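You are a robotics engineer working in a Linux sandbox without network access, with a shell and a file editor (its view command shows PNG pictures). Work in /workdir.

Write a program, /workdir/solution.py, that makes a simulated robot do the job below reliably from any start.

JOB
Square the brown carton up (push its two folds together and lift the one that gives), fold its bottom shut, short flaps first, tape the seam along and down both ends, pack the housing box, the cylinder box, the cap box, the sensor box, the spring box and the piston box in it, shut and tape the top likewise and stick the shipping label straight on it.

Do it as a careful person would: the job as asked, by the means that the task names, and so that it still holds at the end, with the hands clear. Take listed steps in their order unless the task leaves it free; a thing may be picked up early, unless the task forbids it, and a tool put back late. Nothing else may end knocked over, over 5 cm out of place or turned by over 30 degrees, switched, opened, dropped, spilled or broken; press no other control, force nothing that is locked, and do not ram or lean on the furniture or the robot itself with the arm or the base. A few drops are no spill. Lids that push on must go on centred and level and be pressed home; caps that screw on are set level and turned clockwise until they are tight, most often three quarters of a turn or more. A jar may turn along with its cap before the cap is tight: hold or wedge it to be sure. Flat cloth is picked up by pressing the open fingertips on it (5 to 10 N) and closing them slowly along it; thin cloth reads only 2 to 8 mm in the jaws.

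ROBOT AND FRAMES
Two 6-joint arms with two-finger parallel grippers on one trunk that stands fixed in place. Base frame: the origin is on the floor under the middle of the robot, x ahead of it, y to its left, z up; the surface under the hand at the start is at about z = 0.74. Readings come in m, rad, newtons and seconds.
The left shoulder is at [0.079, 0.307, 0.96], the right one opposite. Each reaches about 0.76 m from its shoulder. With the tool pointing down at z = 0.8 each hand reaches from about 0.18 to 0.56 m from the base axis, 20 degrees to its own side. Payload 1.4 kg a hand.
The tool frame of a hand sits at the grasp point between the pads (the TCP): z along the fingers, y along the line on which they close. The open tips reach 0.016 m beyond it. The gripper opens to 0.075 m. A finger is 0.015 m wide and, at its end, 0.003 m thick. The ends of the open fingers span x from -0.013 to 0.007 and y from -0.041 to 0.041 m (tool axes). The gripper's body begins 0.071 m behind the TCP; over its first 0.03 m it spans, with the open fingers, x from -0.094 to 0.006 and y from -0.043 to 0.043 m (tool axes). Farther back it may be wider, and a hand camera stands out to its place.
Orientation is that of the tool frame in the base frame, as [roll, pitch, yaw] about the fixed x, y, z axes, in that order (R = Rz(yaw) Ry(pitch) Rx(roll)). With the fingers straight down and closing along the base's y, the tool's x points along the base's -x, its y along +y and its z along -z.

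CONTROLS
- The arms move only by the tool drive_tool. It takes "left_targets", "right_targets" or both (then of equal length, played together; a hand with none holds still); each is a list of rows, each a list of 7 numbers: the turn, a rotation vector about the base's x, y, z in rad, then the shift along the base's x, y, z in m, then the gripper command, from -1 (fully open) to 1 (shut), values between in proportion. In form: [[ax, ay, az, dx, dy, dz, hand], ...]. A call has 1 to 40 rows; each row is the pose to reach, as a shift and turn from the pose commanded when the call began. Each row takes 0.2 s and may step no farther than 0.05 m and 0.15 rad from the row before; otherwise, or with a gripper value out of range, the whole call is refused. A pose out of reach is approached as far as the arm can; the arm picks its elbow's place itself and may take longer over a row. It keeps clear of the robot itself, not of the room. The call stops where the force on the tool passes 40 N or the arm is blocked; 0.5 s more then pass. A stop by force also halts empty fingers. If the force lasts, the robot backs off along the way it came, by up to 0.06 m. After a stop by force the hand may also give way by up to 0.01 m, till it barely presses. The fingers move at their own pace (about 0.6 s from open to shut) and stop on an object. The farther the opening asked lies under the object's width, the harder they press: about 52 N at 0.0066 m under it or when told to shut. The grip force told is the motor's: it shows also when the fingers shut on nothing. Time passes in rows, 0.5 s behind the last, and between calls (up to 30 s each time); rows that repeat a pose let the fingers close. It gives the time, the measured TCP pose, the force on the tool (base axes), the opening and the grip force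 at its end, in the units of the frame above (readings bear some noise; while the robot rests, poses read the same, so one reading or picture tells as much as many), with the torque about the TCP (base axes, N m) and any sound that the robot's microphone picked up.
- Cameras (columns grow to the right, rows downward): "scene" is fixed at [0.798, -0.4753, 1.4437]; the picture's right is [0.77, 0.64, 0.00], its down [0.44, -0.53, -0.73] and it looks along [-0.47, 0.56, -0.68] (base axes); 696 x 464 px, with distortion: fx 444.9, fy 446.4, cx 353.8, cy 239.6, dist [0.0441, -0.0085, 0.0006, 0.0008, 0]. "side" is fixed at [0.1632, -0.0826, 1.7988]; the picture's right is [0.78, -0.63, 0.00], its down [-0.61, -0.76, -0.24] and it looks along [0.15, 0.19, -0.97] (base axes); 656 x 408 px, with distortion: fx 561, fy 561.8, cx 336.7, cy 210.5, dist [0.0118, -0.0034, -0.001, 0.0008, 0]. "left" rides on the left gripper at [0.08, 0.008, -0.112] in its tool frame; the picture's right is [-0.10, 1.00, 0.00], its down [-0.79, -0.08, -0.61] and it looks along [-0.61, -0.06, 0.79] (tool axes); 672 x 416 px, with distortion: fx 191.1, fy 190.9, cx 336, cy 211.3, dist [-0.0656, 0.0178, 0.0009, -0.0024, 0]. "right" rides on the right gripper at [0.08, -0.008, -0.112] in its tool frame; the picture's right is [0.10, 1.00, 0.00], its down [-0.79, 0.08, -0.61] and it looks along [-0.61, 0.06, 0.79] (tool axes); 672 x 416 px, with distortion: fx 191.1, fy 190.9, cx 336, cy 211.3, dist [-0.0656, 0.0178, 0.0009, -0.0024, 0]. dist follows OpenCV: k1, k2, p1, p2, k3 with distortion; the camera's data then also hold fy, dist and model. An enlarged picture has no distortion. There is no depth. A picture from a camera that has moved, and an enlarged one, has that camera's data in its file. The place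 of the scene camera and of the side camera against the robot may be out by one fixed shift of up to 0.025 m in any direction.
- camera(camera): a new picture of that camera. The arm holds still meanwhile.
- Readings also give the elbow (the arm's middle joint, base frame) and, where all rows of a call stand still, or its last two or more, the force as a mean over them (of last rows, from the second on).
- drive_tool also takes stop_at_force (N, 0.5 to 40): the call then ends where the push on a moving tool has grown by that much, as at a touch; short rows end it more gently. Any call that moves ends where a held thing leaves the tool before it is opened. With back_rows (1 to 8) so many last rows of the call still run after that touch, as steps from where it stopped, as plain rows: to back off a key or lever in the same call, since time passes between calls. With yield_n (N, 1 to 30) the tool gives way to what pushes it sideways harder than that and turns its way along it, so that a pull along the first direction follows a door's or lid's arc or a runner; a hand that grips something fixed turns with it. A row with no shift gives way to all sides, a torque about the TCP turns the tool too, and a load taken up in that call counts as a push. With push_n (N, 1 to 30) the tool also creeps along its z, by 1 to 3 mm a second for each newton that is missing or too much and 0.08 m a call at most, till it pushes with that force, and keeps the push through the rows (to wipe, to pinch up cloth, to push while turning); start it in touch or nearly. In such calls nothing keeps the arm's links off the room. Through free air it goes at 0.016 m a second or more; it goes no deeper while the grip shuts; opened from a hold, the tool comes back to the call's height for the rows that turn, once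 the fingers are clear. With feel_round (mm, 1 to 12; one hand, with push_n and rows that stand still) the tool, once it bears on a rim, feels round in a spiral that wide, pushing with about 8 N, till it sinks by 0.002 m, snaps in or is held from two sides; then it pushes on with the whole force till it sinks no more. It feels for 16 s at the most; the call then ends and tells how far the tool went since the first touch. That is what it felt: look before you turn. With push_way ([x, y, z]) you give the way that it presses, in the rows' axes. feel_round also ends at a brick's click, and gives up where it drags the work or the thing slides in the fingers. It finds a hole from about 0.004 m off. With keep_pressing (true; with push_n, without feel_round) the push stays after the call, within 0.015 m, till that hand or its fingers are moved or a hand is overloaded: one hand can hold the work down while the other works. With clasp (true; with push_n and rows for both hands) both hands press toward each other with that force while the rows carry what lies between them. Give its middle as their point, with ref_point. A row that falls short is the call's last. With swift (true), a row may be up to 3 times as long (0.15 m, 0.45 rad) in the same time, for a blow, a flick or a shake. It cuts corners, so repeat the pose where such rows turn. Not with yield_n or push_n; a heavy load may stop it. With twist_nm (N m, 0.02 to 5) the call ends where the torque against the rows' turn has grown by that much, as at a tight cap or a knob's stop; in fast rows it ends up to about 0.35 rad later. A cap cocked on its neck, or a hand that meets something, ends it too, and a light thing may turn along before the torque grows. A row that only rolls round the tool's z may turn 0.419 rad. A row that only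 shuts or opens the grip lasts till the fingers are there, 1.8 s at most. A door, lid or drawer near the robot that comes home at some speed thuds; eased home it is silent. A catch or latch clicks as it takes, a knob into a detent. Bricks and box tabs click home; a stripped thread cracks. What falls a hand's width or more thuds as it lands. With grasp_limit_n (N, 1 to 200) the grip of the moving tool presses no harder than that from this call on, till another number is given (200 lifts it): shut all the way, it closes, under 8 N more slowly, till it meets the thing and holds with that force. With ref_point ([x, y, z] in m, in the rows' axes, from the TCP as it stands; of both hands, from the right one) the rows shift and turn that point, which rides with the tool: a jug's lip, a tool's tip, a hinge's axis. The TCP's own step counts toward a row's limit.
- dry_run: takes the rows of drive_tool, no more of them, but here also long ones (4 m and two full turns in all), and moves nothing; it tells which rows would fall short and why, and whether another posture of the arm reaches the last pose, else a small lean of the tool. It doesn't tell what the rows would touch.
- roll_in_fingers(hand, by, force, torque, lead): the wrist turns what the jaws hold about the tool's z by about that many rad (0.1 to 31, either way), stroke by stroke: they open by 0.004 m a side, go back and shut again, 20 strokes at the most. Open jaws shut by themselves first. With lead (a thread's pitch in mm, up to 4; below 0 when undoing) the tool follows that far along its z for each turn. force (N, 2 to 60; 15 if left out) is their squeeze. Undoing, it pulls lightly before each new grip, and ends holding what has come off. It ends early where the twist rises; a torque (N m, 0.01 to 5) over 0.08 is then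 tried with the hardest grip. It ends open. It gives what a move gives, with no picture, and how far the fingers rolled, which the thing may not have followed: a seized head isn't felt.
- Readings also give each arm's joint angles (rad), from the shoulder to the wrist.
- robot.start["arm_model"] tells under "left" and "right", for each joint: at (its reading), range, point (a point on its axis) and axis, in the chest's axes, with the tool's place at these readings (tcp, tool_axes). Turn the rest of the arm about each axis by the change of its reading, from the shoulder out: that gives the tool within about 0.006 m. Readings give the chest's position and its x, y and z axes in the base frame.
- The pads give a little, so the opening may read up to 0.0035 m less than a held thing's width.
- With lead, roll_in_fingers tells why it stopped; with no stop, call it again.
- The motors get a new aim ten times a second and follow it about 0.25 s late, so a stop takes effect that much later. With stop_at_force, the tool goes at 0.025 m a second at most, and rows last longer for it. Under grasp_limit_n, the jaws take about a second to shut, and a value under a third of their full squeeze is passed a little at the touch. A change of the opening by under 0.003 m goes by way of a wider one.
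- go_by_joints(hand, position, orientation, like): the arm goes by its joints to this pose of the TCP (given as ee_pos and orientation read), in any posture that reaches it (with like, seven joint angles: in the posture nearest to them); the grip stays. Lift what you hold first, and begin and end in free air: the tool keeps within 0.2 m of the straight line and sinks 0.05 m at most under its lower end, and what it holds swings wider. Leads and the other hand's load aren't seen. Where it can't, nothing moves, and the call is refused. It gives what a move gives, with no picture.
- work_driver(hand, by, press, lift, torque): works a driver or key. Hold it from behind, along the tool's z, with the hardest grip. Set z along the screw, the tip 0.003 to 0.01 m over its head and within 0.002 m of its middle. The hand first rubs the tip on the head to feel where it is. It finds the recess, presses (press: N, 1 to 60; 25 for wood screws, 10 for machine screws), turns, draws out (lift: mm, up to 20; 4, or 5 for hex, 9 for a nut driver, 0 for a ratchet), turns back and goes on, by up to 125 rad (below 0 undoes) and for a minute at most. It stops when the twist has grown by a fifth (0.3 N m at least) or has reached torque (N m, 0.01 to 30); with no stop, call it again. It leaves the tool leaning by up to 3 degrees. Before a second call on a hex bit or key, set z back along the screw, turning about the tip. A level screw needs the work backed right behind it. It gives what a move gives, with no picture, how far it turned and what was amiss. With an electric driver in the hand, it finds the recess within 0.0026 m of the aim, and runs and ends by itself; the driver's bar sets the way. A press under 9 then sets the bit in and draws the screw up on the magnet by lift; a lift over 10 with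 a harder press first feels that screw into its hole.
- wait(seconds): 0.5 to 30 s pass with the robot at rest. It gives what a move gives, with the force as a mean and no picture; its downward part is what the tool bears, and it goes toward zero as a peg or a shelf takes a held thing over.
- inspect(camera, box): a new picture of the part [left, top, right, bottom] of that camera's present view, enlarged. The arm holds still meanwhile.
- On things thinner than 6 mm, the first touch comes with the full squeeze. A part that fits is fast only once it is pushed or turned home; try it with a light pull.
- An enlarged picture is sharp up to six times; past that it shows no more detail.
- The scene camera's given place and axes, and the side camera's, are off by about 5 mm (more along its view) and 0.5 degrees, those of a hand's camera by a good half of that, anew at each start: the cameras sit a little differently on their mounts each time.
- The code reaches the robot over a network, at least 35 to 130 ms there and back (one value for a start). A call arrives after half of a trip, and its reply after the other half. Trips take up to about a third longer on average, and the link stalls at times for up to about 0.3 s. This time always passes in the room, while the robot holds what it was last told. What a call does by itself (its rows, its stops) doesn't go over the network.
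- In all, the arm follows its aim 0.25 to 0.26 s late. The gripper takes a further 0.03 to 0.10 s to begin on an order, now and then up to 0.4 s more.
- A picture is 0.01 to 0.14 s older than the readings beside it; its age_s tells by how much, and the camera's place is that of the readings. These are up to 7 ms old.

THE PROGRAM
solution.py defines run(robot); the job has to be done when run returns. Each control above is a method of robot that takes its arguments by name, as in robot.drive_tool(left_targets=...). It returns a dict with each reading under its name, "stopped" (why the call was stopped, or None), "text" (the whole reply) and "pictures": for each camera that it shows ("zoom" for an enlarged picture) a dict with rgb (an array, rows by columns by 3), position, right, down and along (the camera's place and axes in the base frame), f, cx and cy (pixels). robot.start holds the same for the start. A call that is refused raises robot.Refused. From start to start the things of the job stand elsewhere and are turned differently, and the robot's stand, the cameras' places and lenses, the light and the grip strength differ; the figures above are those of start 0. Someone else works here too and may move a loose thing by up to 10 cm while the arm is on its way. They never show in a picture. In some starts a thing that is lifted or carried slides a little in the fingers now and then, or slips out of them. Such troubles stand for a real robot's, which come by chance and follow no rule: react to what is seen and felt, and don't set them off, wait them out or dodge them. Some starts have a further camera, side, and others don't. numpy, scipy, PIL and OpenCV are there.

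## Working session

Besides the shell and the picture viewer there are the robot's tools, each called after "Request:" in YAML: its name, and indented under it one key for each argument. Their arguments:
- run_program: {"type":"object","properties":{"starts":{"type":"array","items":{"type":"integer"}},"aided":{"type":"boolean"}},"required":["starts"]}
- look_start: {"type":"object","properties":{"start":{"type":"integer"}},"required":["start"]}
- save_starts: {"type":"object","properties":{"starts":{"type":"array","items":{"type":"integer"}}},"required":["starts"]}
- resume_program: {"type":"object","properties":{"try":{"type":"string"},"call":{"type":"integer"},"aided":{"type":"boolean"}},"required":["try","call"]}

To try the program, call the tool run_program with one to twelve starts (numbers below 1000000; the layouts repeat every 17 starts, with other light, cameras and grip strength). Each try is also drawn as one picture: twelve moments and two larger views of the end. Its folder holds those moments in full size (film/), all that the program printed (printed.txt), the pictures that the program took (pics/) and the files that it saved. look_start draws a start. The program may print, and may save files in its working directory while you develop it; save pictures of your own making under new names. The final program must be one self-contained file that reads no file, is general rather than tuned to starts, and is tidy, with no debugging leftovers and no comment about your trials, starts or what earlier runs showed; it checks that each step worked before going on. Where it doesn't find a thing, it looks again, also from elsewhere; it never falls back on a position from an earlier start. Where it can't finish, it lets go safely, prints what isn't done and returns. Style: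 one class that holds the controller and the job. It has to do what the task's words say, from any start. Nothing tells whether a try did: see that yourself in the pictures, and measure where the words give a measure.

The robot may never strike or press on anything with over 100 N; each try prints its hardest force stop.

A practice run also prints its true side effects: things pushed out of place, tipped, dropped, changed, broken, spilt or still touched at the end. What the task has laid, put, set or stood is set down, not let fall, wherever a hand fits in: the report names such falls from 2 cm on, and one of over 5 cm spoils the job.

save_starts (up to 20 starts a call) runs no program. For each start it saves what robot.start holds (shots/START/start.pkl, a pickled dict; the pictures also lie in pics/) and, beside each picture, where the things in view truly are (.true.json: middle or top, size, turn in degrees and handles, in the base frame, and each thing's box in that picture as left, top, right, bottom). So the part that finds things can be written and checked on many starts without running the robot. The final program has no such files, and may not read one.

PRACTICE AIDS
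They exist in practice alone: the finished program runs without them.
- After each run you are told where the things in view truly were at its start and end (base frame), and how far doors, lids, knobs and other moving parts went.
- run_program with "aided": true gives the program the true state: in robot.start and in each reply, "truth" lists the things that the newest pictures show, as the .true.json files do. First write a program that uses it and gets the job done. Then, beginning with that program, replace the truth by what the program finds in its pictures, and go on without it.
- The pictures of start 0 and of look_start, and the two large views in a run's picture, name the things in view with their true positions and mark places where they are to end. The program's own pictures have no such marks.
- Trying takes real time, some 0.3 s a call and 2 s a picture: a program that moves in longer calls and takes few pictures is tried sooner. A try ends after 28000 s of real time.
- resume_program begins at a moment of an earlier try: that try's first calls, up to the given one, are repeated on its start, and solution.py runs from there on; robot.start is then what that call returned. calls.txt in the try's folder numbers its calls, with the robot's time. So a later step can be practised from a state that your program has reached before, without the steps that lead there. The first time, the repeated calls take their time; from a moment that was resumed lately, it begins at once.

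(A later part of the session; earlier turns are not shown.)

```bash
cd /workdir; cat src/d_aims.py src/e_moves.py
```

```text
# ---------------------------------------------------------------- what the hands aim for

# What a hand carries: its balls, its weight and its centre of gravity, in the tool frame.
Load = namedtuple("Load", "balls weight centre")
NO_LOAD = Load(np.zeros((0, 4)), 0, ZERO)

# A true pose of the tool, its opening, the force that it exerts at a point of its own frame, and a torque.
Aim = namedtuple("Aim", "pos rot opening force at torque load", defaults=(0, ZERO, TIP, ZERO, NO_LOAD))

# Aims that the hands reach together, at `pace` metres a row, and keep for `hold` rows;
# `grips` is the width of what they must then have between their fingers. An `exact` step is corrected by the readings.
Step = namedtuple("Step", "left right pace hold grips exact", defaults=(None, None, 0.03, 0, None, False))

# A function that gives steps in the frame of a site, and its arguments' least, best and greatest values.
Recipe = namedtuple("Recipe", "steps choices")
Plan = namedtuple("Plan", "margin site steps costs")

# An arm as balls: the hand with its load where it truly is, the hand where it is told to go, and the links.
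Body = namedtuple("Body", "hand told links")


def hull(points):
    return cv2.approxPolyDP(cv2.convexHull(np.float32(points)[:, :2].copy()), 0.002, True)[:, 0]


def rim_balls(carton):
    """Balls round the foot of the carton's outline, in the frame of its site."""
    corners = np.vstack([part.shape.starts @ part.rot.T + part.pos for part in carton._replace(site=ZERO).parts()])
    points = np.vstack(np.linspace(hull(corners), np.roll(hull(corners), 1, 0), 12))
    return np.array([(*point, z, 0.005) for point in points
                     for z in np.arange(TABLE + 0.003, min(corners[:, 2].max(), TABLE + 0.04), 0.03)])


def shadow(balls, height):
    """An upright solid round those of the balls that reach below this height."""
    rings = [ball[:3] + ball[3] * heading(angle) for ball in balls if ball[2] - ball[3] < height
             for angle in range(0, 360, 45)]
    return Part(prism(hull(rings), 0, height), ZERO, np.eye(3), "")


def touching(point, rot, opening=0, force=ZERO, at=TIP, torque=ZERO, load=NO_LOAD):
    """The aim that brings the tool's point `at` to the given point."""
    return Aim(point - rot @ at, rot, opening, force, at, torque, load)


def shifted(aim, by, **changes):
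    """The aim moved aside, exerting no force."""
    return aim._replace(**{"pos": aim.pos + by, "force": ZERO, "torque": ZERO, **changes})


def blend(start, end, share):
    pos, force, at, torque = (getattr(start, name) * (1 - share) + getattr(end, name) * share
                              for name in ("pos", "force", "at", "torque"))
    rot = from_rotvec(share * to_rotvec(end.rot @ start.rot.T)) @ start.rot
    return Aim(pos, rot, end.opening, force, at, torque, end.load)


def aims_of(step):
    return {hand: aim for hand, aim in zip(HANDS, step) if aim}


def at_site(site, steps):
    """Steps given in the frame of a site on the table (x, y, yaw), in the base frame."""
    origin, rot = vec(*site[:2], 0), turn(Z, site[2])
    return [step._replace(**{hand: aim._replace(pos=origin + rot @ aim.pos, rot=rot @ aim.rot,
                                                force=rot @ aim.force, torque=rot @ aim.torque)
                             for hand, aim in aims_of(step).items()}) for step in steps]


def seen_from(site, other):
    """One site in the frame of another."""
    return vec(*(turn(Z, -site[2])[:2, :2] @ np.subtract(other, site)[:2]), wrap(other[2] - site[2]))


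def planes(parts):
    """The parts' faces in the base frame: normals, offsets, and where each part's sides and its two ends begin."""
    normals = [part.shape.normals @ part.rot.T for part in parts]
    return (np.vstack(normals), np.concatenate([part.shape.offsets + n @ part.pos for part, n in zip(parts, normals)]),
            np.cumsum([0] + [count for n in normals for count in (len(n) - 2, 2)])[:-1])


def gap(balls, solids):
    """A lower bound of the distance between balls and the solids with these planes."""
    normals, offsets, starts = solids
    beyond = np.maximum.reduceat(balls[:, :3] @ normals.T - offsets, starts, axis=1)
    most, least = np.maximum(beyond[:, ::2], beyond[:, 1::2]), np.minimum(beyond[:, ::2], beyond[:, 1::2])
    return (np.where(least > 0, np.hypot(most, least), most) - balls[:, 3:]).min()


BEAM = Part(block(-0.13, 0.13, -0.46, 0.46, 0.86, 0.9), np.zeros(3), np.eye(3), "")
POLE = Part(disc(0, 0, 0.01, 0, 2), np.zeros(3), np.eye(3), "")
STAND = planes([BEAM, POLE])
TABLE_TOP = Part(block(-1, 2, -2, 2, 0, TABLE - 0.02), np.zeros(3), np.eye(3), "")
EASE = 0.012
PARKED = vec(-0.25, -0.1, 1.9, 1.34, 1.57, -0.25)
OVER_MIDDLE = [(0.9, 0.45, 1.3, 1.3, 1.57, 0.9), (1.0, 0.5, 1.4, 1.3, 2.2, 0.3), (0.8, 0.5, 1.3, 1.2, 1.7, -1.5),
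               (-0.2, -0.4, 2.7, 0.0, 0.8, -0.7), (0.5, 0.2, 2.3, -0.2, 0.9, 1.0), (-0.1, 0.4, 2.0, 1.2, 1.1, 0.8)]
OVER_SIDE = [(-0.25, 0.0, 1.75, 1.35, 1.57, 0.1), (-0.2, -0.1, 1.9, 1.3, 1.7, 1.7), (0.1, -0.2, 2.5, 0.5, 2.3, -1.0)]

# How far the readings may be out. An arm: its joints' zeros, its camera's mount and its own mount.
ARM_DOUBT = np.repeat([0.015, 0.05, 0.0012, 0.005, 0.006, 0.007], 3)
CAMERA_DOUBT = np.repeat([0.02, 0.01], 3)
VIEW_DOUBT = np.repeat([0.0008, 0.003], 3)
PLACE_DOUBT = vec(0.03, 0.03, 10)


# ---------------------------------------------------------------- recipes
# In the frame of the carton's site x runs along the carton to the right and y away from the robot.

def leaning(along, away, x):
    """A tool that points down, then by one angle along x and by another away from the robot."""
    return turn(X, away) @ frame(sin(along) * X - cos(along) * Z, x=x)


def watching(height, yaw, hands):
    """Each hand turns its camera to the end of the carton on its own side."""
    def steps(*choice):
        aims = {}
        for hand, (around, above, distance, roll) in zip(hands, np.reshape(choice, (-1, 4))):
            back = SIDE[hand] * cos(above) * heading(around) + sin(above) * Z
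            rot = frame(-back, x=Z) @ turn(Z, -SIDE[hand] * roll) @ turn(Y, 10)
            aims[hand] = touching(height * Z + distance * back, rot, WIDE, at=EYE)
        return [Step(**aims)]

    return Recipe(steps, [choice for hand in hands for choice in (
        (-60, -90 - 20 * SIDE[hand] - yaw, 60), (25, 42, 55), (0.3, 0.38, 0.48), (-20, 70, 120))])


def carrying(take, give, shift, friction=0.0):
    """Takes hold as one recipe says, goes to another site and lets go as another says, backwards."""
    def steps(*choice):
        first, last = take.steps(*choice), give.steps(*choice)
        way = first[-1:]
        for share in np.linspace(0, 1, 4 + int(abs(shift[2]) / 15))[1:]:
            aims = {hand: blend(aim, getattr(last[-1], hand), share) for hand, aim in aims_of(first[-1]).items()}
            for hand, aim in aims_of(*at_site(share * shift, [Step(**aims)])).items():
                aims[hand] = aim._replace(force=aim.force + friction * unit(aim.pos - getattr(way[-1], hand).pos))
            way.append(Step(**aims, pace=0.01, hold=2 * int(share)))
        return first + way[1:] + at_site(shift, [later._replace(**aims_of(step), grips=None)
                                                 for step, later in zip(last[::-1], last[-1:] + last[::-1])])

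    return Recipe(steps, take.choices)


def pressing():
    """Both hands press on the flat carton, so that it slides along with them."""
    def steps(*choice):
        def both(height, force, **how):
            return Step(*(touching(vec(x, y, TABLE + height), leaning(along, away, heading(yaw)), 0, -force * Z)
                          for x, y, along, away, yaw in (choice[:5], choice[5:])), **how)

        return [both(0.1, 0), both(0.025, 0), both(0.008, 4, pace=0.005, hold=1)]

    return Recipe(steps, [(-0.08, -0.05, 0.02), (-0.04, 0, 0.04), (-15, 15, 35), (-10, 10, 40), (-150, -90, -30),
                          (0.13, 0.19, 0.23), (-0.04, 0, 0.04), (-35, -15, 15), (-10, 10, 40), (-150, -90, -30)])


def squaring():
    """The shut fingertips push the folds together; the right one lifts its fold over to the crease's stop."""
    def steps(aside, spare, lean_left, lean_right):
        def left(back=0.0, up=0.0, force=ZERO):
            return touching(vec(-END - back, aside, TABLE + 0.0015 + up), leaning(32, lean_left, -Y), 0, force, CORNER)

        def right(angle, radius=0.15, force=0):
            return touching(vec(0.111 + radius * cos(angle), aside, TABLE + 0.004 + radius * sin(angle)),
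                            leaning(-32, lean_right, -Y), 0, -force * X, CORNER)

        beside = right(0, 0.152 + spare)
        return [Step(left(spare, 0.1), shifted(beside, 0.1 * Z)), Step(left(spare, 0.02), shifted(beside, 0.02 * Z)),
                Step(left(spare, 0, -2 * Z), beside, 0.005), Step(left(0, 0, 2 * X - 4 * Z), right(0, force=2), 0.005),
                *(Step(left(0, 0, force * X - 6 * Z), right(angle, force=force), 0.008)
                  for angle, force in ((0, 14), (15, 13), (30, 8), (45, 5.5), (60, 4), (80, 3), (105, 2))),
                Step(left(0.01, 0.05), right(108, 0.147)), Step(left(0.12, 0.2)),
                *(Step(None, right(angle, radius), 0.008, hold) for angle, radius, hold in
                  ((125, 0.145, 0), (140, 0.145, 0), (155, 0.145, 4), (140, 0.154, 0), (120, 0.16, 0),
                   (100, 0.166, 0), (75, 0.174, 0), (65, 0.21, 0)))]

    return Recipe(steps, [(-0.035, -0.005, 0.03), (0.008, 0.015, 0.016), (-5, 0, 35), (-5, 0, 35)])


def rolling(depth, height, near, above, skew=0.0, middle=0.0):
    """Clasps the ends off centre and lifts, so that the carton tips a quarter turn away from the robot.

    `depth` and `height` are the carton's half sizes; the clasp is `near` and `above` from its middle.
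    """
    def steps(along_left, along_right, lean_left, lean_right):
        def both(point, spare, **how):
            aims = []
            for side, along, lean in ((-1, along_left, lean_left), (1, along_right, lean_right)):
                rot = leaning(-side * along, lean, -Y - 0.42 * side * X)
                aims.append(touching(point + side * (END + 0.002 + spare) * X + side * skew * lift(point), rot, 0,
                                     ZERO if spare else vec(-4.5 * side, 0, 0.45), CORNER))
            return at_site((0, middle, 0), [Step(*aims, **how)])[0]

        def lift(point):
            return Z if point[1] == start[1] else Y

        start, end = vec(0, -near, TABLE + height + above), vec(0, above, TABLE + depth + near)
        apex = vec(0, above, TABLE + np.hypot(depth + near, height + above) + 0.012)
        return [both(start + 0.11 * Z, 0.04), both(start, 0.025), both(start, 0, pace=0.005, hold=2),
                both(apex, 0, pace=0.005, hold=4), both(end, 0, pace=0.005, hold=3),
                both(end, 0.025, pace=0.01), both(end + 0.06 * Z, 0.05)]

    return Recipe(steps, [(28, 36, 45), (28, 36, 45), (0, 25, 55), (0, 25, 55)])


ROLL_UP = rolling(RIM, FLANK, 0.035, -0.003, 0.004)
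OFF_MIDDLE = (RIM - FACE) / 2
ROLL_DOWN = rolling(FLANK, RIM - OFF_MIDDLE, 0.055, 0.05)
ROLL_OVER = rolling(RIM - OFF_MIDDLE, FLANK, 0.009, 0.006, middle=-OFF_MIDDLE)


def pinching(corner):
    """Both hands pinch the upright short flaps of the tube."""
    def steps(*leans):
        def both(height, opening, **how):
            return Step(*(Aim(vec(side * (END - CARD / 2), 0, TABLE + RIM + SHORT_HINGE + FLAP + height),
                              turn(Z, corner - 90) @ leaning(0, lean, -Y), opening)
                          for side, lean in zip((-1, 1), leans)), **how)

        return [both(0.035, 0.04), both(-0.013, 0.04, pace=0.015), both(-0.013, 0, hold=4, grips=CARD),
                both(-0.009, 0)]

    return Recipe(steps, [(0, 15, 45), (0, 15, 45)])


TUCKING_SITE = vec(0.39, 0, -75)


def tucking(centre, deepest):
    """The open fingertips bend both short flaps inward, far past level, because they spring back."""
    def on_flap(side, lean, angle, force, up):
        inward, radius = -side * X, np.interp(angle, (30, 110, 150), (0.062, 0.04, 0.05))
        normal = sin(angle) * Z - cos(angle) * inward
        point = (vec(side * (END - CARD / 2), 0, centre + SHORT_HINGE + up)
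                 + radius * (sin(angle) * inward + cos(angle) * Z) + CARD / 2 * normal)
        rot = leaning(-side * np.interp(angle, (110, 150, 175), (35, 22, 4)), lean, -inward)
        return touching(point, rot, 0.05, -force * normal, CORNER)

    def steps(*leans):
        def both(angle, force=0, up=0.0, **how):
            return Step(*(on_flap(side, lean, angle, force, up) for side, lean in zip((-1, 1), leans)), **how)

        angles = np.linspace(10, deepest, 9)
        return [both(-25, up=0.04), both(-20), *(both(angle, 4, pace=0.008) for angle in angles),
                both(deepest, 4, hold=7), *(both(angle, pace=0.015) for angle in angles[-2:2:-2]), both(40, up=0.05)]

    return Recipe(steps, [(-5, 3, 9), (-5, 3, 9)])


def on_far_flap(centre, x, along, angle=0, opening=0, up=0.0, force=ZERO, torque=ZERO):
    """The left hand at the rim of the far long flap, which is folded by this angle."""
    hinge, rot = vec(x, FLANK - CARD / 2, centre + LONG_HINGE), leaning(along, angle, -X)
    pos = hinge + turn(X, angle) @ ((0.06 + up) * Z)
    return Aim(pos, rot, opening, force, rot.T @ (hinge - pos), torque)


def towing(centre):
    """The left hand pinches the upright far flap."""
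    def steps(x, along):
        pinch = partial(on_far_flap, centre, x, along, 0)
        return [Step(pinch(0.04, 0.05)), Step(pinch(0.04), pace=0.015), Step(pinch(), hold=4, grips=CARD)]

    return Recipe(steps, [(-0.08, -0.02, 0.04), (-20, 10, 50)])


HOLD_CHOICES = [(-0.085, -0.07, -0.055), (25, 38, 55)]


def holding_down(centre, x, along, force, angle=90, tilt=0, opening=0.05):
    """The left hand's open fingertips on the far flap, and on both long flaps once they are shut."""
    normal = sin(angle) * Z + cos(angle) * Y
    point = (vec(x + 0.008, FLANK - CARD / 2, centre + LONG_HINGE + 0.003 * (1 - tilt / 62))
             + np.interp(angle, (65, 90), (0.055, 0.05)) * (cos(angle) * Z - sin(angle) * Y) + CARD * normal)
    aim = touching(point, leaning(along, tilt, -X), opening, -force * normal, CORNER + opening / 2 * Y)
    return aim._replace(at=CORNER) if force > 12 else aim


NEAR_CHOICES = [(-45, -25, 0), (20, 30, 50), (-130, -90, -30)]


def on_near_flap(centre, x, along, away, yaw, angle, force=0, up=0.0):
    """The right hand's shut fingertips on the outside of the near long flap."""
    normal = sin(angle) * Z - cos(angle) * Y
    point = (vec(x, CARD / 2 - FLANK, centre + LONG_HINGE + up) + 0.007 * normal
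             + np.interp(angle, (30, 90), (0.06, 0.05)) * (sin(angle) * Y + cos(angle) * Z))
    return touching(point, leaning(along, away, heading(yaw)), 0, -force * normal)


def shutting_bottom():
    """The left hand folds the far flap part of the way and backs the tube, while the right one folds the near flap."""
    def steps(x, along, right_x, *right):
        def far(angle, backing=0.0):
            return on_far_flap(TABLE + RIM, x, along, angle, force=vec(0, -backing, -4),
                               torque=vec(0.3 + angle / 400, 0, backing * (x - right_x)))

        near, down = partial(on_near_flap, TABLE + RIM, right_x, *right), partial(holding_down, TABLE + RIM, x, along)
        above, *pinch = towing(TABLE + RIM).steps(x, along)
        return [above._replace(right=near(-25, 0, 0.03)), *pinch, Step(far(15), near(-20)), Step(far(33)),
                *(Step(far(33, 5 * cos(angle)), near(angle, 6), 0.01) for angle in (0, 20, 45, 70, 90)),
                Step(far(45), near(90, 11), 0.01), Step(far(62), pace=0.01),
                *(Step(down(10, *how), pace=0.01)
                  for how in ((62, 55, 0.015), (64, 40, 0.03), (68, 20, 0.045), (75,), (90,))),
                Step(down(18), pace=0.01, hold=2), Step(right=near(90), pace=0.01), Step(right=near(0, 0, 0.04))]

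    return Recipe(steps, HOLD_CHOICES + [(0.02, 0.035, 0.06)] + NEAR_CHOICES)


def shutting_top():
    """Shuts the far flap and then the near one over the packed carton's short flaps, which spring up.

    Till the far flap holds them, the sloping edge of the right hand's fingers lies level on the rims of both.
    """
    def steps(along, hold_along, bridge_away, *right):
        def far(angle):
            return pinch(angle, force=-3 * Z, torque=(0.3 + angle / 400) * X)

        def bridge(height, force=0):
            aim = touching(vec(-0.055, -0.024, TABLE + FACE + SHORT_HINGE + height), leaning(-37, bridge_away, -X), 0,
                           -force * Z, TIP - 0.008 * X)
            return aim._replace(at=vec(-0.05, 0, -0.017))

        def down(force, angle=90, tilt=0, opening=0.05):
            x, lean = (np.interp(tilt, (-14, 35), ends) for ends in ((-0.076, -0.092), (hold_along, along)))
            return holding_down(TABLE + FACE, x, lean, force, angle, tilt, opening)

        near, pinch = partial(on_near_flap, TABLE + FACE, *right), partial(on_far_flap, TABLE + FACE, -0.096, along)
        back = down(20, 90, -14, 0.012)
        return [Step(pinch(0, 0.04, 0.045), bridge(0.1)), Step(pinch(0, 0.04), pace=0.015),
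                Step(pinch(), hold=4, grips=CARD), Step(right=bridge(0.04), pace=0.015),
                Step(right=bridge(-0.006, 6), pace=0.006, hold=1), Step(far(15)), Step(far(40), hold=1),
                Step(right=bridge(0.1), pace=0.012), Step(right=near(-25, 0, 0.045)), Step(far(53), near(-20)),
                Step(far(74), near(0), 0.01, 1),
                *(Step(down(*how), near(0, 2), 0.008) for how in (
                    (8, 73, 60, 0.011), (8, 73, 35, 0.018), (10, 77, 15, 0.026), (12, 90, -14, 0.03))),
                Step(back, pace=0.01, hold=1),
                *(Step(back._replace(force=back.force - 3 * cos(angle) * Y), near(angle, 7), 0.008)
                  for angle in (0, 20, 45, 70, 90)),
                Step(down(10, 90, -14), near(90, 11), 0.008), Step(down(18), pace=0.01, hold=2),
                Step(right=near(90), pace=0.01), Step(right=near(0, 0, 0.04))]

    return Recipe(steps, [(66, 70, 76), (15, 28, 45), (-5, 3, 10), (-0.02, -0.005, 0.03)] + NEAR_CHOICES)


# A grasp is the pose of the tool in the frame of what it holds.
GUN_GRASP = vec(-0.045, -0.0175, -0.003), leaning(30, 0, X)
GUN_LOAD = Load(np.array([*((x, -0.0175, 0, 0.016) for x in (-0.135, -0.11, -0.085)), (0.12, -0.038, 0, 0.028),
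                          *((*vec(0.035, 0.0095, 0) + 0.028 * heading(a), 0.028) for a in range(0, 360, 60))]),
                4.3, 0.01 * X)


def holding(load, grasp, point, rot, at=ZERO, force=ZERO):
    """The aim that gives a held thing this turn and brings its point `at` to the given point."""
    pos, back = -grasp[1].T @ grasp[0], grasp[1].T
    return touching(point, rot @ grasp[1], 0, force, pos + back @ at,
                    load=Load(placed(load.balls, pos, back), load.weight, pos + back @ load.centre))


def taking(hand, held, width, opening):
    """Steps that take up a thing of this width; `held` is the aim that holds it where it lies."""
    empty = held._replace(load=NO_LOAD, opening=opening)
    return [Step(**{hand: aim}, **how) for aim, how in (
        (shifted(empty, 0.07 * Z), {}), (empty, {"pace": 0.012, "hold": 1}),
        (empty._replace(opening=0), {"hold": 4, "grips": width}), (shifted(held, 0.006 * Z), {"pace": 0.005}),
        (shifted(held, 0.07 * Z), {"pace": 0.015, "grips": width}))]


def taking_gun(grasp=GUN_GRASP):
    return taking("right", holding(GUN_LOAD, grasp, (TABLE + GUN_HEIGHT) * Z, np.eye(3)), 0.022, 0.06)


TAPING_SITE = vec(0.45, -0.05, -37)


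def taping(centre, grasp=GUN_GRASP):
    """Rolls tape up the right end, along the seam and down the left end, and cuts it off.

    The left hand holds the flaps till the tape does, and then backs the carton from beside the seam.
    """
    def roll(x, z, tilt, along=0, up=0, **how):
        aim = holding(GUN_LOAD, grasp, vec(x, -0.002, centre + FACE + z), turn(Y, tilt) @ turn(X, 90), ROLLER,
                      vec(along, 0, up))
        return Step(right=aim, **{"pace": 0.006, **how})

    def steps(x, along, back_x, back_along, back_away, back_yaw):
        hold, out, radius = holding_down(centre, x, along, 18), END + ROLLER_RADIUS, ROLLER_RADIUS
        back = touching(vec(back_x, 0.058, centre + FACE + 0.002), leaning(back_along, back_away, heading(back_yaw)),
                        0, -16 * Z)
        return [roll(out + 0.03, 0.03, 80)._replace(left=hold), roll(out + 0.018, -0.052, 88, pace=0.02, exact=True),
                roll(out, -0.052, 88, -5, hold=2), roll(out, -0.018, 88, -5, 1), roll(out, -0.002, 88, -3.5, 2),
                roll(out - 0.005, 0.008, 88, -2.3, 0.5), roll(END - 0.008, radius, 88, -1.2, -1.5),
                roll(END - 0.02, radius, 88, -1, -5), roll(0.035, radius, 78, -0.5, -7, exact=True),
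                Step(shifted(hold, ZERO), pace=0.01), Step(shifted(hold, vec(-0.02, 0.02, 0.04), opening=0)),
                Step(shifted(back, 0.03 * Z)), Step(back, pace=0.01),
                roll(-0.04, radius, 60, -0.5, -7), roll(0.015 - END, radius, 44, -0.5, -6),
                roll(-END - 0.004, 0.01, 41, -0.5, -2), roll(-out - 0.003, 0.002, 41, 0, -0.5),
                roll(-out - 0.005, -0.017, 41), roll(-out, -0.014, 41, 4.5, -0.5, exact=True),
                roll(-out, -0.058, 41, 5, -0.5), roll(-out, -0.056, 62, 3, -1),
                roll(-out - 0.025, -0.05, 62), roll(-out - 0.025, 0.05, 62, pace=0.015),
                Step(shifted(back, 0.04 * Z), pace=0.015)]

    return Recipe(steps, HOLD_CHOICES + [(-0.06, 0, 0.03), (-10, 15, 45), (-60, -42, -20), (120, 180, 240)])


# Where each box goes in the carton: its middle, what it stands on, the grasp's place along it and the tool's lean.
Slot = namedtuple("Slot", "x y above grasp along")
SLOTS = {"housing": Slot(0.055, 0.03, 0, -0.037, 8), "cylinder": Slot(0.055, -0.03, 0, -0.037, 8),
         "cap": Slot(-0.036, -0.03, 0, 0.035, 0), "sensor": Slot(-0.032, 0.03, 0, 0.031, 0),
         "spring": Slot(0.004, -0.03, 0.036, 0.005, 4), "piston": Slot(0.004, 0.03, 0.03, 0.005, 4)}
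CARTON_FLOOR = TABLE + 0.008
PACKING_SITE = vec(0.41, 0.0, -40)


def box_load(name):
    length, width, height = BOXES[name][1]
    return Load(np.array([(x * (length / 2 - 0.012), y * (width / 2 - 0.012), 0.014, 0.014)
                          for x in (-1, 0, 1) for y in (-1, 1)]), 0.8, height / 2 * Z)


def box_grasp(name, lean=0):
    aim = touching(vec(SLOTS[name].grasp, 0, BOXES[name][1][2] - 0.014), leaning(SLOTS[name].along, lean, -X))
    return aim.pos, aim.rot


def taking_box(name, foot):
    """Takes up a box, in the frame of its place."""
    def steps(lean):
        width = BOXES[name][1][1]
        return taking("left", holding(box_load(name), box_grasp(name, lean), foot * Z, np.eye(3)), width, width + 0.02)

    return Recipe(steps, [(-25, 0, 25)])


def stowing(name, grasp=None):
    """Lowers a box into the carton between the upright flaps, and sets it down in its slot."""
    slot, opening = SLOTS[name], BOXES[name][1][1] + 0.006

    def steps(tilt):
        def at(x, y, z, along=0, force=0):
            rot, point = turn(X, 8 * y / 0.03) @ turn(Y, -along), vec(x, y, z)
            return holding(box_load(name), grasp or box_grasp(name), point, rot, slot.grasp * X, -force * Z)

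        x, foot, back = slot.x + slot.grasp, CARTON_FLOOR + slot.above + 0.003, 0.014 * (slot.x < 0)
        way = [at(x, 0, TABLE + FACE + RIM + 0.018 + (0.044 + slot.grasp) * sin(tilt), tilt),
               at(x, 0.3 * slot.y, CARTON_FLOOR + 0.09, 0.3 * tilt), at(x - back, slot.y, CARTON_FLOOR + 0.05),
               at(x - back, slot.y, foot + 0.022), at(x, slot.y, foot + 0.018)]
        down = at(x, slot.y, foot, force=1.5)
        return [*(Step(aim, pace=0.012) for aim in way), Step(down, pace=0.006, hold=1),
                Step(shifted(down, 0.001 * Z, opening=opening, load=NO_LOAD), hold=3),
                *(Step(aim._replace(opening=opening, load=NO_LOAD), pace=0.015) for aim in way[::-1])]

    return Recipe(steps, [(0, 15, 35)])


LABEL_LOAD = Load(np.array([(x, 0, z, 0.02) for x in (-0.025, 0.025) for z in (0.05, 0.1)]), 0, ZERO)


def on_label(middle, hand_roll, back=0.0, up=0.0, opening=0, load=NO_LOAD):
    """The right hand at the free end of a label that lies with its middle at this point."""
    return touching(middle + vec(-0.043 - back, 0, up), turn(Y, 35) @ frame(X, x=hand_roll * Y), opening, load=load)


def taking_label(hand_roll):
    """Pinches the end that sticks out of the feeder and peels the label off."""
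    at = partial(on_label, (TABLE + FEEDER_HEIGHT) * Z, hand_roll)
    return [Step(right=at(0.05, 0.06, 0.035)), Step(right=at(0.025, 0.01, 0.035), pace=0.015),
            Step(right=at(0, -0.001, 0.035), pace=0.005, exact=True), Step(right=at(0, 0.002), hold=4),
            Step(right=at(0.01, 0.02), pace=0.005), Step(right=at(0.04, 0.11, load=LABEL_LOAD), pace=0.01)]
```

```bash
cd /workdir; cat src/g_survey.py src/h_carton.py; cat dev.py
```

```text
    # ------------------------------------------------------------ survey

    def survey(self):
        """Finds the things, and from many views of them the errors of the arms and cameras."""
        for camera, picture in self.cameras.items():
            self.develop(camera, picture)
        views = []
        self.park("left")
        for hand in ("right", "left"):
            for posture in OVER_MIDDLE + OVER_SIDE:
                self.travel(hand, self.aim_at(hand, posture))
                views.append(self.look(hand))
            self.park(hand)
        views += [self.look(camera) for camera in self.cameras if camera not in HANDS]
        for hand in HANDS:
            self.find_mount(hand, [view for view in views if view["camera"] == hand])
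        for middle in patches(mosaic(views, "card", 0.01), 0.24, self.haunt("carton"), 1):
            found = (self.find("carton", [view], np.linalg.norm(FLOOR - middle, axis=2) < 0.3, 0.72)
                     for view in best_views(views, vec(*middle, TABLE), 0.22, 8))
            self.places["carton"] = next((place for place in found if place is not None), None)
        if self.places.get("carton") is None:
            raise RuntimeError("the flat carton was not found")
        self.calibrate(views)
        for swing in (-0.7, -1.2, 0.3, None):
            for name in THINGS:
                if name not in self.places and (place := self.find(name, views, self.haunt(name))) is not None:
                    self.places[name] = place
            missing = [name for name in THINGS if name not in self.places]
            if not missing:
                break
            if swing is None:
                raise RuntimeError("not found: " + ", ".join(missing))
            self.map_table(views)
            for hand in HANDS:
                aim = self.aim_at(hand, (swing, 0.1, 1.6, 1.3, 1.57, 0))
                if self.clearance(self.body(hand, aim), None, planes(self.obstacles())) > 0:
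                    self.travel(hand, aim)
                    views.append(self.look(hand))
                    self.park(hand)
        self.calibrate(views)
        self.map_table(views)

    def find_mount(self, hand, views):
        """Sets the place of a hand's camera by the open fingertips, which stay dark in all its views."""
        view, errors = views[0], self.errors[hand]
        dark = np.max([each["tone"][..., 2] for each in views], 0) < -0.45
        pos, rot = self.true_pose(hand, view["read"])
        tips = pos + np.array([FINGERTIP, FINGERTIP * (1, -1, 1)]) @ rot.T
        seen = []
        for column, row in project(view, tips).astype(int):
            rows, columns = np.nonzero(dark[row - 22:row + 22, column - 22:column + 22])
            if len(rows) == 0:
                return
            seen.append((column - 22 + columns[rows < rows.min() + 3].mean(), row - 22 + rows.min()))

        def residuals(shift):
            pose = self.camera_pose(view, np.r_[errors[:6], shift, errors[9:]])
            return np.r_[(project(view, tips, pose) - seen).ravel() / 0.5, shift / 0.004]

        errors[6:9] = least_squares(residuals, np.zeros(3), np.full(3, 1e-4))

    def calibrate(self, views):
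        """Takes in one view after another, refining the cameras' errors and the things' places together."""
        doubts = {**{name: ARM_DOUBT if name in HANDS else CAMERA_DOUBT for name in self.errors},
                  **{name: PLACE_DOUBT for name in self.places}, "view": VIEW_DOUBT}
        ends = np.cumsum([len(doubt) for doubt in doubts.values()])
        slots = {name: slice(end - len(doubts[name]), end) for name, end in zip(doubts, ends)}
        state = np.concatenate([*self.errors.values(), *self.places.values(), np.zeros(6)])
        prior = np.diag(np.concatenate(list(doubts.values())) ** 2)
        covariance = prior.copy()
        reaches = (0.015, 0.008, 0.004) if len(self.places) > 1 else (0.05, 0.04, 0.025, 0.012, 0.006)

        def model(x):
            return [part for name in self.places for part in THINGS[name].model(*x[slots[name]])]

        def pose_of(x):
            pos, rot = self.camera_pose(view, x[slots[view["camera"]]])
            return pos + x[-6:-3], from_rotvec(x[-3:]) @ rot

        for view in views:
            state[-6:], covariance[-6:], covariance[:, -6:] = 0, prior[-6:], prior[:, -6:]
            if view["camera"] not in HANDS:
                place, view["pose"] = state[slots["carton"]], pose_of(state)
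                seen = search([view], flat_parts, place[:2], 0.07, place[2:])[0]
                state[slots[view["camera"]]][:2] += place[:2] - seen[1:3]
            x, narrowed, view["share"] = fit([view], model, state, covariance, reaches, pose_of=pose_of)
            if view["share"] > 0.5:
                state, covariance = x, (narrowed + narrowed.T) / 2
        self.places = {name: state[slots[name]] for name in self.places}
        self.carton = flat_carton(*self.places["carton"])
        self.errors = {name: state[slots[name]] for name in self.errors}
        for view in views:
            view["pose"] = self.camera_pose(view, self.errors[view["camera"]])

    def haunt(self, name):
        """The region of FLOOR in which to seek a thing at first."""
        region = np.minimum(*(np.linalg.norm(FLOOR - SHOULDER[hand][:2], axis=2) for hand in HANDS)) < 0.7
        for other, place in self.places.items():
            covered = footprint(THINGS[other].model(*place))
            region &= covered if name in BOXES and other == "board" else ~covered
        return region

    def map_table(self, views):
        """Maps how far each spot is from the rim of the table, and from walls and tall things."""
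        bare = cv2.medianBlur((mosaic(views, "table", 0) > 0.5).astype(np.uint8), 5)
        top = cv2.morphologyEx(bare | footprint(self.obstacles()[1:], 0.01), cv2.MORPH_CLOSE, np.ones((13, 13), np.uint8))
        top = cv2.morphologyEx(top, cv2.MORPH_OPEN, np.ones((5, 5), np.uint8))
        ray = FLOOR / (np.linalg.norm(FLOOR, axis=2, keepdims=True) + 1e-9)
        nearer = sum(on_floor(top, FLOOR * share) for share in np.linspace(0, 1, 40)) > 0
        farther = sum(on_floor(top, FLOOR + ray * step) for step in np.linspace(0, 0.8, 40)) > 0
        room = top | farther & ~nearer | (FLOOR[..., 0] < 0.3) & (np.abs(FLOOR[..., 1]) < 0.47)
        room = cv2.dilate(cv2.morphologyEx(room, cv2.MORPH_CLOSE, np.ones((5, 5), np.uint8)), np.ones((3, 3), np.uint8))
        self.table, self.room = depth_within(top), depth_within(room)

    # ------------------------------------------------------------ working on the carton

    def refind(self, views, model, guess, spread, screens, widely):
        """Fits a model that begins with x, y and yaw, seeking it round about if need be: numbers and share."""
        found = [fit(views, model, guess, spread, screens=screens)[::2]]
        middle = np.mean([part.pos for part in model(guess)], 0)
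        for view in best_views(views, middle, 0.15, 2) if widely and found[0][1] < 0.8 else ():
            for _, *place in search([view], lambda *site: model(np.r_[site, guess[3:]]), guess[:2], 0.14,
                                    guess[2] + np.arange(-48, 49, 8), screens, 0.01)[:3]:
                found.append(fit(views, model, np.r_[place, guess[3:]], spread, screens=screens)[::2])
        return max(found, key=lambda result: result[1])

    def fit_carton(self, views, carton, widely):
        def shaped(x):
            return carton._replace(site=x[:3], corner=x[3], upper=x[4:])

        spread = np.r_[PLACE_DOUBT, 0.5 if carton.lower or carton.corner < 5 else 8,
                       np.where(np.abs(carton.upper) < 10, 2, 12)]
        x, share = self.refind(views, lambda x: shaped(x).parts(), np.r_[carton.site, carton.corner, carton.upper],
                               spread, self.obstacles(["carton", "board"])[1:], widely)
        return shaped(x), share

    def see(self, *states):
        """Looks at the carton with all cameras and finds it in the likeliest of these states."""
        self.carton = states[0]
        x, y, height = self.carton.centre()
        site, idle = vec(x, y, self.carton.site[2]), [hand for hand in HANDS if not self.busy(hand)]
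        self.approach(*at_site(site, self.steps_for(watching(height, site[2], idle), site, ())))
        views = self.watch(states[0].centre(), 0.27) + [self.look(hand) for hand in HANDS]
        for widely in (False, True):
            carton, share = max((self.fit_carton(views, state, widely) for state in states), key=lambda seen: seen[1])
            if share > 0.8:
                break
        if share < 0.55:
            raise RuntimeError("the carton is not as it should be")
        self.carton = carton
        for name in ("gun", "board"):
            self.update(name, views)
        return views

    def update(self, name, views, widely=False):
        """Corrects a thing's place by the views; tells whether they show it."""
        place, share = self.refind(views, lambda x: THINGS[name].model(*x), self.places[name], PLACE_DOUBT,
                                   self.obstacles([name, "board"])[1:], widely)
        if share > 0.65:
            self.places[name] = place
        return share > 0.65

    def approach(self, step):
        """Takes the hands to a step, first the one that would be in the other's way."""
        def room(hand):
            other = OTHER[hand]
            return self.clearance(self.body(hand, getattr(step, hand)), self.body(other, self.aims[other]), STAND)

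        for hand in sorted(aims_of(step), key=room, reverse=True):
            self.travel(hand, getattr(step, hand))

    def steps_for(self, recipe, site, without=("carton",)):
        plan = self.plan([recipe], site, without)
        if plan.margin < -0.02:
            raise RuntimeError("there is no room to work")
        return plan.steps[0]

    def perform(self, recipe):
        """Goes to a recipe's first step, checks from there where the carton is, and goes through the rest."""
        steps = self.steps_for(recipe, self.carton.site)
        self.park(*set(HANDS) - set(aims_of(steps[0])))
        self.approach(at_site(self.carton.site, steps)[0])
        views = self.watch(self.carton.centre(), 0.27) + [self.look(hand) for hand in aims_of(steps[0])]
        seen, share = self.fit_carton(views, self.carton, False)
        if share < 0.5 or np.linalg.norm(seen.centre() - self.carton.centre()) > 0.015:
            raise RuntimeError("the carton has moved")
        self.carton = seen
        self.move(*at_site(seen.site, steps))

    def site_for(self, recipes, carton=None):
        """A better site for these recipes than the carton's own, or None if that will do."""
        carton = carton or self.carton
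        here = min(self.plan(recipes, carton.site).margin,
                   *self.footing(rim_balls(carton), planes(self.obstacles(["carton"])), carton.site))
        if here > 0.002:
            return None
        there = self.plan(recipes, carton.site, roaming=carton)
        return there.site if there.margin > here + 0.003 else None

    def square_up(self):
        recipes = [squaring(), ROLL_UP, pinching(90)]
        for _ in range(3):
            if (site := self.site_for(recipes)) is not None:
                self.perform(carrying(pressing(), pressing(), seen_from(self.carton.site, site), 1.8))
                self.see(self.carton._replace(site=site), self.carton)
            else:
                break
        self.perform(squaring())
        self.see(self.carton._replace(corner=88), self.carton._replace(corner=35), self.carton)
        if self.carton.corner < 70:
            raise RuntimeError("the carton did not open")

    def stand_up(self):
        self.perform(ROLL_UP)
        self.see(*(self.carton._replace(lying=False, corner=corner) for corner in (85, 65)), self.carton)
        if self.carton.lying:
            raise RuntimeError("the carton did not stand up")

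    def tuck_bottom(self):
        square = self.carton._replace(corner=90)
        site = self.plan([tucking(TABLE + RIM, 170), pinching(90)], square.site, roaming=square).site
        self.perform(carrying(pinching(self.carton.corner), pinching(92), seen_from(square.site, site)))
        self.see(square._replace(site=site), self.carton)
        self.perform(tucking(TABLE + RIM, 170))
        self.see(self.carton._replace(upper=(90, 0, 90, 0)))
        if min(self.carton.upper[::2]) < 80:
            raise RuntimeError("the short flaps did not stay down")

    def tow(self, recipes, liked, reserved=()):
        """Drags the standing carton to where these recipes have most room."""
        hold, friction = towing(self.carton.centre()[2]), 0.3 + 0.25 * len(set(BOXES) - set(self.places))
        site = self.plan([*recipes, hold], liked, roaming=self.carton, reserved=reserved).site
        self.perform(carrying(hold, hold, seen_from(self.carton.site, site), friction))
        self.see(self.carton._replace(site=site), self.carton)

    def room_for_gun(self):
        """The space that the carton must leave for the hand that takes the gun."""
        body = self.body("right", at_site(self.places["gun"], taking_gun())[1].right)
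        return shadow(np.vstack([body.hand, body.links]) + (0, 0, 0, 0.008), self.carton.centre()[2] + FACE)

    def shut_bottom(self):
        self.tow([shutting_bottom(), taping(TABLE + RIM)], TAPING_SITE, [self.room_for_gun()])
        self.perform(shutting_bottom())
        self.see(self.carton._replace(upper=(90, 90, 90, 90)))

    def take(self, name, recipe):
        """Takes up a thing by a recipe in the frame of its place, after a look from just above it."""
        for _ in range(4):
            place = self.places[name]
            turns = (0, 180) if name in BOXES else (0,)
            plan = min((self.plan([recipe], place + (0, 0, by), [name, "board"]) for by in turns),
                       key=lambda plan: np.linalg.norm(plan.costs))
            self.places[name], steps = plan.site, plan.steps[0]
            self.approach(at_site(plan.site, steps)[0])
            views = self.watch(vec(*place[:2], TABLE), 0.27) + [self.look(hand) for hand in aims_of(steps[0])]
            if not self.update(name, views, True):
                raise RuntimeError(f"the {name} is not to be seen")
            if np.abs((self.places[name] - plan.site) / (0.012, 0.012, 10)).max() < 1:
                self.update(name, views[-1:])
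                self.move(*at_site(self.places[name], steps))
                return self.places.pop(name)
        raise RuntimeError(f"the {name} does not lie still")

    def true_grasp(self, hand, views, parts, grasp):
        """How a hand truly holds a thing with these parts."""
        pos, rot = self.true_pose(hand)

        def changed(x):
            return grasp[0] + x[:3], from_rotvec(x[3:]) @ grasp[1]

        def model(x):
            axes = rot @ changed(x)[1].T
            return [part._replace(pos=pos - axes @ changed(x)[0], rot=axes) for part in parts]

        x, _, share = fit(views, model, np.zeros(6), (0.008, 0.001, 0.004, 0.015, 0.06, 0.015))
        self.log("   grasp", f3(x[:3] * 1e3, 1), f3(np.degrees(x[3:]), 1), round(share, 2))
        return changed(x if share > 0.4 else np.zeros(6))

    def take_gun(self):
        self.gun_home = self.take("gun", Recipe(taking_gun, []))

    def tape(self):
        centre, site = self.carton.centre()[2], self.carton.site
        self.travel("right", at_site(site, self.steps_for(taping(centre), site))[0].right)
        views = self.watch(self.aims["right"].pos, 0.25) + [self.look("right")]
        self.grasp = self.true_grasp("right", views, lying_gun(0, 0, 0), GUN_GRASP)
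        first, *steps = at_site(site, self.steps_for(taping(centre, self.grasp), site))
        self.move(first._replace(left=None), *steps)

    def tape_profile(self, views):
        """How much yellower the seam is than the card beside it, from the left leg's end to the right one's."""
        top, rot = self.carton.centre() + FACE * Z, turn(Z, self.carton.site[2])
        depths = np.arange(0.014, 0.036, 0.01)
        spots = ([(-END * X - depth * Z, -X) for depth in depths[::-1]]
                 + [(x * X, Z) for x in np.linspace(-0.1, 0.1, 21)] + [(END * X - depth * Z, X) for depth in depths])
        profile = np.full(len(spots), np.nan)
        for index, (spot, normal) in enumerate(spots):
            points = top + (spot + np.outer((-0.008, 0.008, -0.045, 0.045), Y)) @ rot.T
            for view in views:
                pixels = project(view, points)
                if unit(view["pose"][0] - points[0]) @ rot @ normal > 0.25 and sample(view["free"], pixels).min() > 0.9:
                    yellow = sample(view["tone"], pixels) @ (1, -1, 0)
                    profile[index] = np.fmax(profile[index], yellow[:2].min() - yellow[2:].mean())
        return profile

    def check_tape(self):
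        views = self.see(self.carton)
        self.log(f3(self.tape_profile(views) * 100, 0))
        cv2.imwrite(f'tape{self.n}.png', unroll(self, views))

    def put_gun_back(self):
        above, beside, down, low, high = at_site(self.gun_home, taking_gun(self.grasp))
        self.park("left")
        self.approach(high)
        self.move(low._replace(pace=0.012), down._replace(pace=0.004, hold=1, grips=None), beside._replace(hold=3), above)
        self.places["gun"] = self.gun_home

    def turn_over(self):
        self.perform(ROLL_DOWN)
        aside = OFF_MIDDLE * heading(self.carton.site[2] + 90)
        self.see(Carton(self.carton.site + aside, 90, lower=90), self.carton)
        self.perform(ROLL_OVER)
        self.see(self.carton._replace(site=self.carton.site - aside, lying=False), self.carton)

    def to_packing(self):
        self.tow([stowing(name) for name in BOXES], PACKING_SITE)

    def pack(self, name):
        self.take(name, taking_box(name, BOARD_TOP))
        self.approach(at_site(self.carton.site, self.steps_for(stowing(name), self.carton.site))[0])
        grasp = self.true_grasp("left", [self.look("left")], box_parts(name, 0, 0, 0), box_grasp(name))
        self.perform(stowing(name, grasp))

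    def tuck_top(self):
        tuck = tucking(TABLE + FACE, 124)
        self.tow([tuck], TUCKING_SITE)
        self.perform(tuck)
        self.see(*(self.carton._replace(upper=(right, 0, left, 0)) for right in (65, 15) for left in (65, 15)))

    def shut_top(self):
        self.tow([shutting_top(), taping(TABLE + FACE)], TAPING_SITE, [self.room_for_gun()])
        self.perform(shutting_top())
        self.see(self.carton._replace(upper=(90, 90, 90, 90)))
"""dev wrapper: builds job from src/, logs calls, compares with truth, saves state for resume"""
import sys,os,glob,pickle,json,time,traceback,copy
os.environ.setdefault('OMP_NUM_THREADS','1'); os.environ.setdefault('OPENBLAS_NUM_THREADS','1')
SRC=''.join(open(_f).read() for _f in sorted(glob.glob('/workdir/src/*.py'))); open('job.py','w').write(SRC); exec(compile(SRC,os.path.abspath('job.py'),'exec'))
def f3(v,n=3): return ('['+' '.join(f'{x:.{n}f}' for x in v)+']').replace('-0 ','0 ').replace('-0]','0]')
class Dev(Packer):
    def __init__(s,robot,res=None):
        s.fh=open('log.txt','w'); s.rec=open('rec.pkl','wb'); s.n=0; s.truth={}; s.seen={}; s.t0=time.time(); s.npic=0
        if res:
            s.unsure=set(); s.__dict__.update(pickle.load(open(res,'rb'))); s.robot=robot
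            s.aims={h:a if len(a.load.balls) else a._replace(load=NO_LOAD) for h,a in s.aims.items()}
        else:
            super().__init__(robot); s.note('start',{},robot.start)
    def log(s,*a): print(*a,file=s.fh,flush=True)
    def keep(s,tag):
        pickle.dump({k:v for k,v in s.__dict__.items() if k not in('robot','fh','rec','t0','npic','V','chunk','after')},open(f'state_{tag}.pkl','wb'))
        s.log(f'=== {tag} call {s.n} t={s.readings["time_s"]:.0f} real={time.time()-s.t0:.0f}')
    def note(s,control,a,r):
        pickle.dump((s.n,control,a,{**r,'pictures':{k:{**p,'rgb':cv2.imencode('.png',p['rgb'])[1]} for k,p in (r.get('pictures') or {}).items() if control in('start','camera','inspect')}}),s.rec); s.rec.flush()
        o=[]
        if control not in('camera','inspect'): s.fresh=set()
        for t in r.get('truth') or []:
            k=t['name']; s.truth[k]=t; s.fresh.add(k)
            if 'now' in t:
                a=''.join(w[0] if w!='back' else 'k' for w in k.split()[2:]); b=t['now']
                if a not in('kw','rw') and abs(s.seen.get(a,0)-b)>1.5: o.append(f'{a}={b:.0f}'); s.seen[a]=b
            elif 'centre' in t and 'hose' not in k:
                a=k.split()[-1] if 'box' not in k else k.split()[0]; b=np.r_[np.array(t['centre'])*1e3,t['yaw'],t['tilt']]
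                if k in s.seen and np.abs(s.seen[k]-b).max()>2.5: o.append(a+f3(b,0)); s.seen[k]=b
                s.seen.setdefault(k,b)
        if any(x.startswith('carton') for x in o): o=[x for x in o if not x.startswith(tuple(BOXES))]
        return ' '.join(o)
    def call(s,control,**a):
        r=super().call(control,**a); s.n+=1; s.extra=s.note(control,a,r)
        ex=[l[:160] for l in r['text'].split('\n') if l and not l.startswith(('stops so far','left_','right_','chest','time_s','left joints allow','right joints allow','taken','hardest press','head pan'))]
        if ex and control=='drive_tool': s.extra+=' !! '+' | '.join(ex)
        if control!='drive_tool' and s.extra: s.log(f'#{s.n}',s.extra)
        return r
    chunk=40
    def drive(s,steps):
        n=len(next(iter(steps.values()))); k=40 if any(f.name=='travel' for f in traceback.extract_stack()) else s.chunk
        for i in range(0,n,k): s.drive1({h:P[i:i+k] for h,P in steps.items()})
    after=None
    def drive1(s,steps):
        try: super().drive(steps)
        finally:
            fr=[f for f in traceback.extract_stack() if f.filename.endswith('job.py') and f.name not in('move','travel','drive','settle')] or traceback.extract_stack()[-3:-2]
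            o=f'#{s.n} {fr[-1].name[:7]}'
            for h,P in steps.items():
                p,R=s.true_pose(h); a=P[-1]; F=np.array(s.readings[h+'_force']); e=(p+R@a.at-a.pos-a.rot@a.at)*1e3
                o+=f' {h[0].upper()}'+(f'e{f3(e,0)}' if abs(e).max()>3 else '')+(f'F{f3(F,0)}' if abs(F).max()>4 else '')
                if s.readings[h+'_grip_force']>3 and s.opening(h)>.0002: o+=f" op{s.opening(h)*1e3:.1f}"
            if s.after==s.roller: s.roller(' '.join(re.findall('heard: (.*)',s.extra)))
            elif not(fr[-1].name in('survey','park','approach') and not s.extra):
                s.log(o,s.extra)
                if s.after: s.after()
    def fit_carton(s,views,carton,widely):
        c,sh=super().fit_carton(views,carton,widely); o=f'   fit{len(views)}{"W"*widely} {sh:.2f} {f3(c.site*[1e3,1e3,1],0)} c{c.corner:.0f} {f3(c.upper,0)}'
        t=s.true_carton()
        if t: o+=' err'+f3(np.r_[(c.centre()-t[0]-s.gauge)*1e3,wrap(c.site[2]-t[1],180)],0)
        if sh>.45: s.log(o)
        s.npic+=1; cv2.imwrite(f'fit{s.n}_{s.npic}.jpg',np.hstack([crop(v,c.parts(),c.centre(),.24,360) for v in views])); return c,sh
    def true_carton(s):
        W={k:s.truth['brown carton'+k] for k in('',' back wall',' left wall',' right wall') if 'brown carton'+k in s.fresh}
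        for a,b in(('',' back wall'),(' left wall',' right wall')):
            if a in W and b in W: p,q=np.array(W[a]['centre']),np.array(W[b]['centre']); return (p+q)/2,(azimuth(q-p) if a else W[a]['yaw'])
    def plan(s,recipes,site,*a,**k):
        t=time.time(); p=super().plan(recipes,site,*a,**k)
        if (p.margin<.006 or k.get('roaming')) and 'spy' not in recipes[0].steps.__qualname__: s.log(f'   plan {" ".join(r.steps.__qualname__[:7] for r in recipes)} m{p.margin*1e3:.0f}',f3(p.site*[1e3,1e3,1],0) if k.get('roaming') else '',f'{time.time()-t:.0f}s')
        return p
    def stages(s,*names):
        for n in names:
            try: getattr(s,n.split('-')[0])(*n.split('-')[1:]) if isinstance(n,str) else n()
            except Exception as e:
                s.log('FAIL',n,repr(e) if isinstance(e,RuntimeError) else repr(e)+' '.join(f'{f.name}:{f.lineno}' for f in traceback.extract_tb(e.__traceback__))); s.keep('fail'); s.carton and s.watch(s.carton.centre(),.25); return False
            if n=='survey': s.compare()
            s.keep(n if isinstance(n,str) else n.__name__)
        return True
    gauge=np.zeros(3)
    def roller(s,x=''):
        a=s.aims['right']; p,R=s.true_pose('right'); g=getattr(s,'grasp',GUN_GRASP); G=R@g[1].T; C=turn(Z,-s.carton.site[2]); top=s.carton.centre()+FACE*Z
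        o=f"#{s.n} {x} tilt{np.degrees(np.arctan2(-G[2,0],(C@G)[0,0])):.0f} ax{f3(np.degrees(C@G[:,2])[::2],0)} aim{f3(C@(a.pos+a.rot@a.at-top)*1e3,0)} is{f3(C@(p+R@a.at-top)*1e3,0)}"
        if 'red tape gun' in s.fresh: o+=' true-est'+f3(C@(s.truth['red tape gun']['centre']+s.gauge-p+G@g[0])*1e3,0)
        s.log(o)
    def compare(s):
        t=s.truth.get('brown carton back wall')
        if t: s.gauge=np.r_[(s.places['carton']+.075*heading(s.places['carton'][2])-t['centre'])[:2],0]
        o=''
        for n,p in s.places.items():
            t=s.truth.get({'carton':'brown carton','gun':'red tape gun','label':'shipping label','board':'order board'}.get(n,n+' box'))
            if t:
                c=np.array(t['centre'])+(.075*heading(t['yaw']) if n=='carton' else 0)
                o+=f' {n[:3]}'+f3(np.r_[(p[:2]-c[:2])*1e3,wrap(p[2]-t['yaw']-(90 if n=='label' else 0),360 if n in('gun','label') else 180)],0)
        s.log('err',o)
def paint(v,parts,dim=True):
    im=np.ascontiguousarray((v['rgb']*((.7+.3*v['free'][...,None]) if dim else 1))[...,::-1].astype(np.uint8))
    if parts:
        o=outline(v,parts)
        for p,i in zip(o.pixel,o.inner): cv2.circle(im,tuple(np.round(p).astype(int).tolist()),1,(255,0,255) if i else (0,0,255),-1)
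    return im
def records(run):
    f=open(run+'/rec.pkl','rb')
    while True:
        try: n,c,a,r=pickle.load(f)
        except EOFError: return
        for p in r['pictures'].values(): p['rgb']=cv2.imdecode(p['rgb'],1)
        yield n,c,a,r
class Replay:
    Refused=ValueError
    def __init__(s,run): s.it=records(run); s.start=next(s.it)[3]
    def __getattr__(s,k):
        def f(**a):
            n,c,_,r=next(s.it); assert c==k,(n,c,k); return r
        return f
def crop(v,parts,p,r,size=260):
    c=project(v,p)[0]; k=size/2/(r*v['focal'][0]/max(.05,(p-v['pose'][0])@v['pose'][1][:,2]))
    im=cv2.warpAffine(np.ascontiguousarray((v['rgb']*(.8+.2*v['free'][...,None]))[...,::-1]),np.array([[k,0,size/2-k*c[0]],[0,k,size/2-k*c[1]]]),(size,size),flags=cv2.INTER_CUBIC).clip(0,255).astype(np.uint8)
    if parts:
        o=outline(v,parts)
        for q,i in zip((o.pixel-c)*k+size/2,o.inner): cv2.circle(im,tuple(np.round(q).astype(int).tolist()),1,(255,255,0) if i else (255,0,255),-1)
    return im
def roll(d,x,z,tilt,along=0,up=0,y=-.003,**how):
    a=holding(GUN_LOAD,d.grasp,vec(x,y,d.carton.centre()[2]+FACE+z),turn(Y,tilt)@turn(X,90),ROLLER,vec(along,0,up))
    d.move(*at_site(d.carton.site,[Step(right=a,**{'pace':.006,**how})]))
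def shot(d,p,r,cams=('scene','side'),size=300):
    p=d.carton.centre()+turn(Z,d.carton.site[2])@vec(*p)
    vs=[v for v in d.watch(p,r) if v['camera'] in cams]+[d.look(h) for h in HANDS if h in cams]
    d.V=getattr(d,'V',[])+[np.vstack([(255*(crop(v,None,p,r,size)/255)**.75).astype(np.uint8) for v in vs])]; cv2.imwrite('/workdir/v/a.png',np.hstack(d.V))
def unroll(d,views,c=None):
    """the seam's band, unrolled: left wall, top, right wall; best view of each"""
    c=c or d.carton; o=[]; R=turn(Z,c.site[2]); top=c.centre()+FACE*Z
    vv=np.arange(.06,-.06,-.001)[:,None,None]*Y
    for n,P in((-X,-END*X+np.arange(-.09,0,.001)[:,None]*Z),(Z,np.arange(-END,END,.001)[:,None]*X),(X,END*X-np.arange(0,.09,.001)[:,None]*Z)):
        Q=top+(P+vv)@R.T; m=Q.mean((0,1))
        v=max(views,key=lambda v:sample(v['free'],project(v,Q)).mean()**3*min(v['focal'][0],900)*((v['pose'][0]-m)@R@n)/np.linalg.norm(v['pose'][0]-m)**2)
        im=sample(v['rgb'],project(v,Q)); im=(im*150/np.median(im[...,0])).clip(0,255); im[:4,::10]=255; o+=[im,0*im[:,:2]]
    return np.hstack(o)[...,::-1].astype(np.uint8)
```

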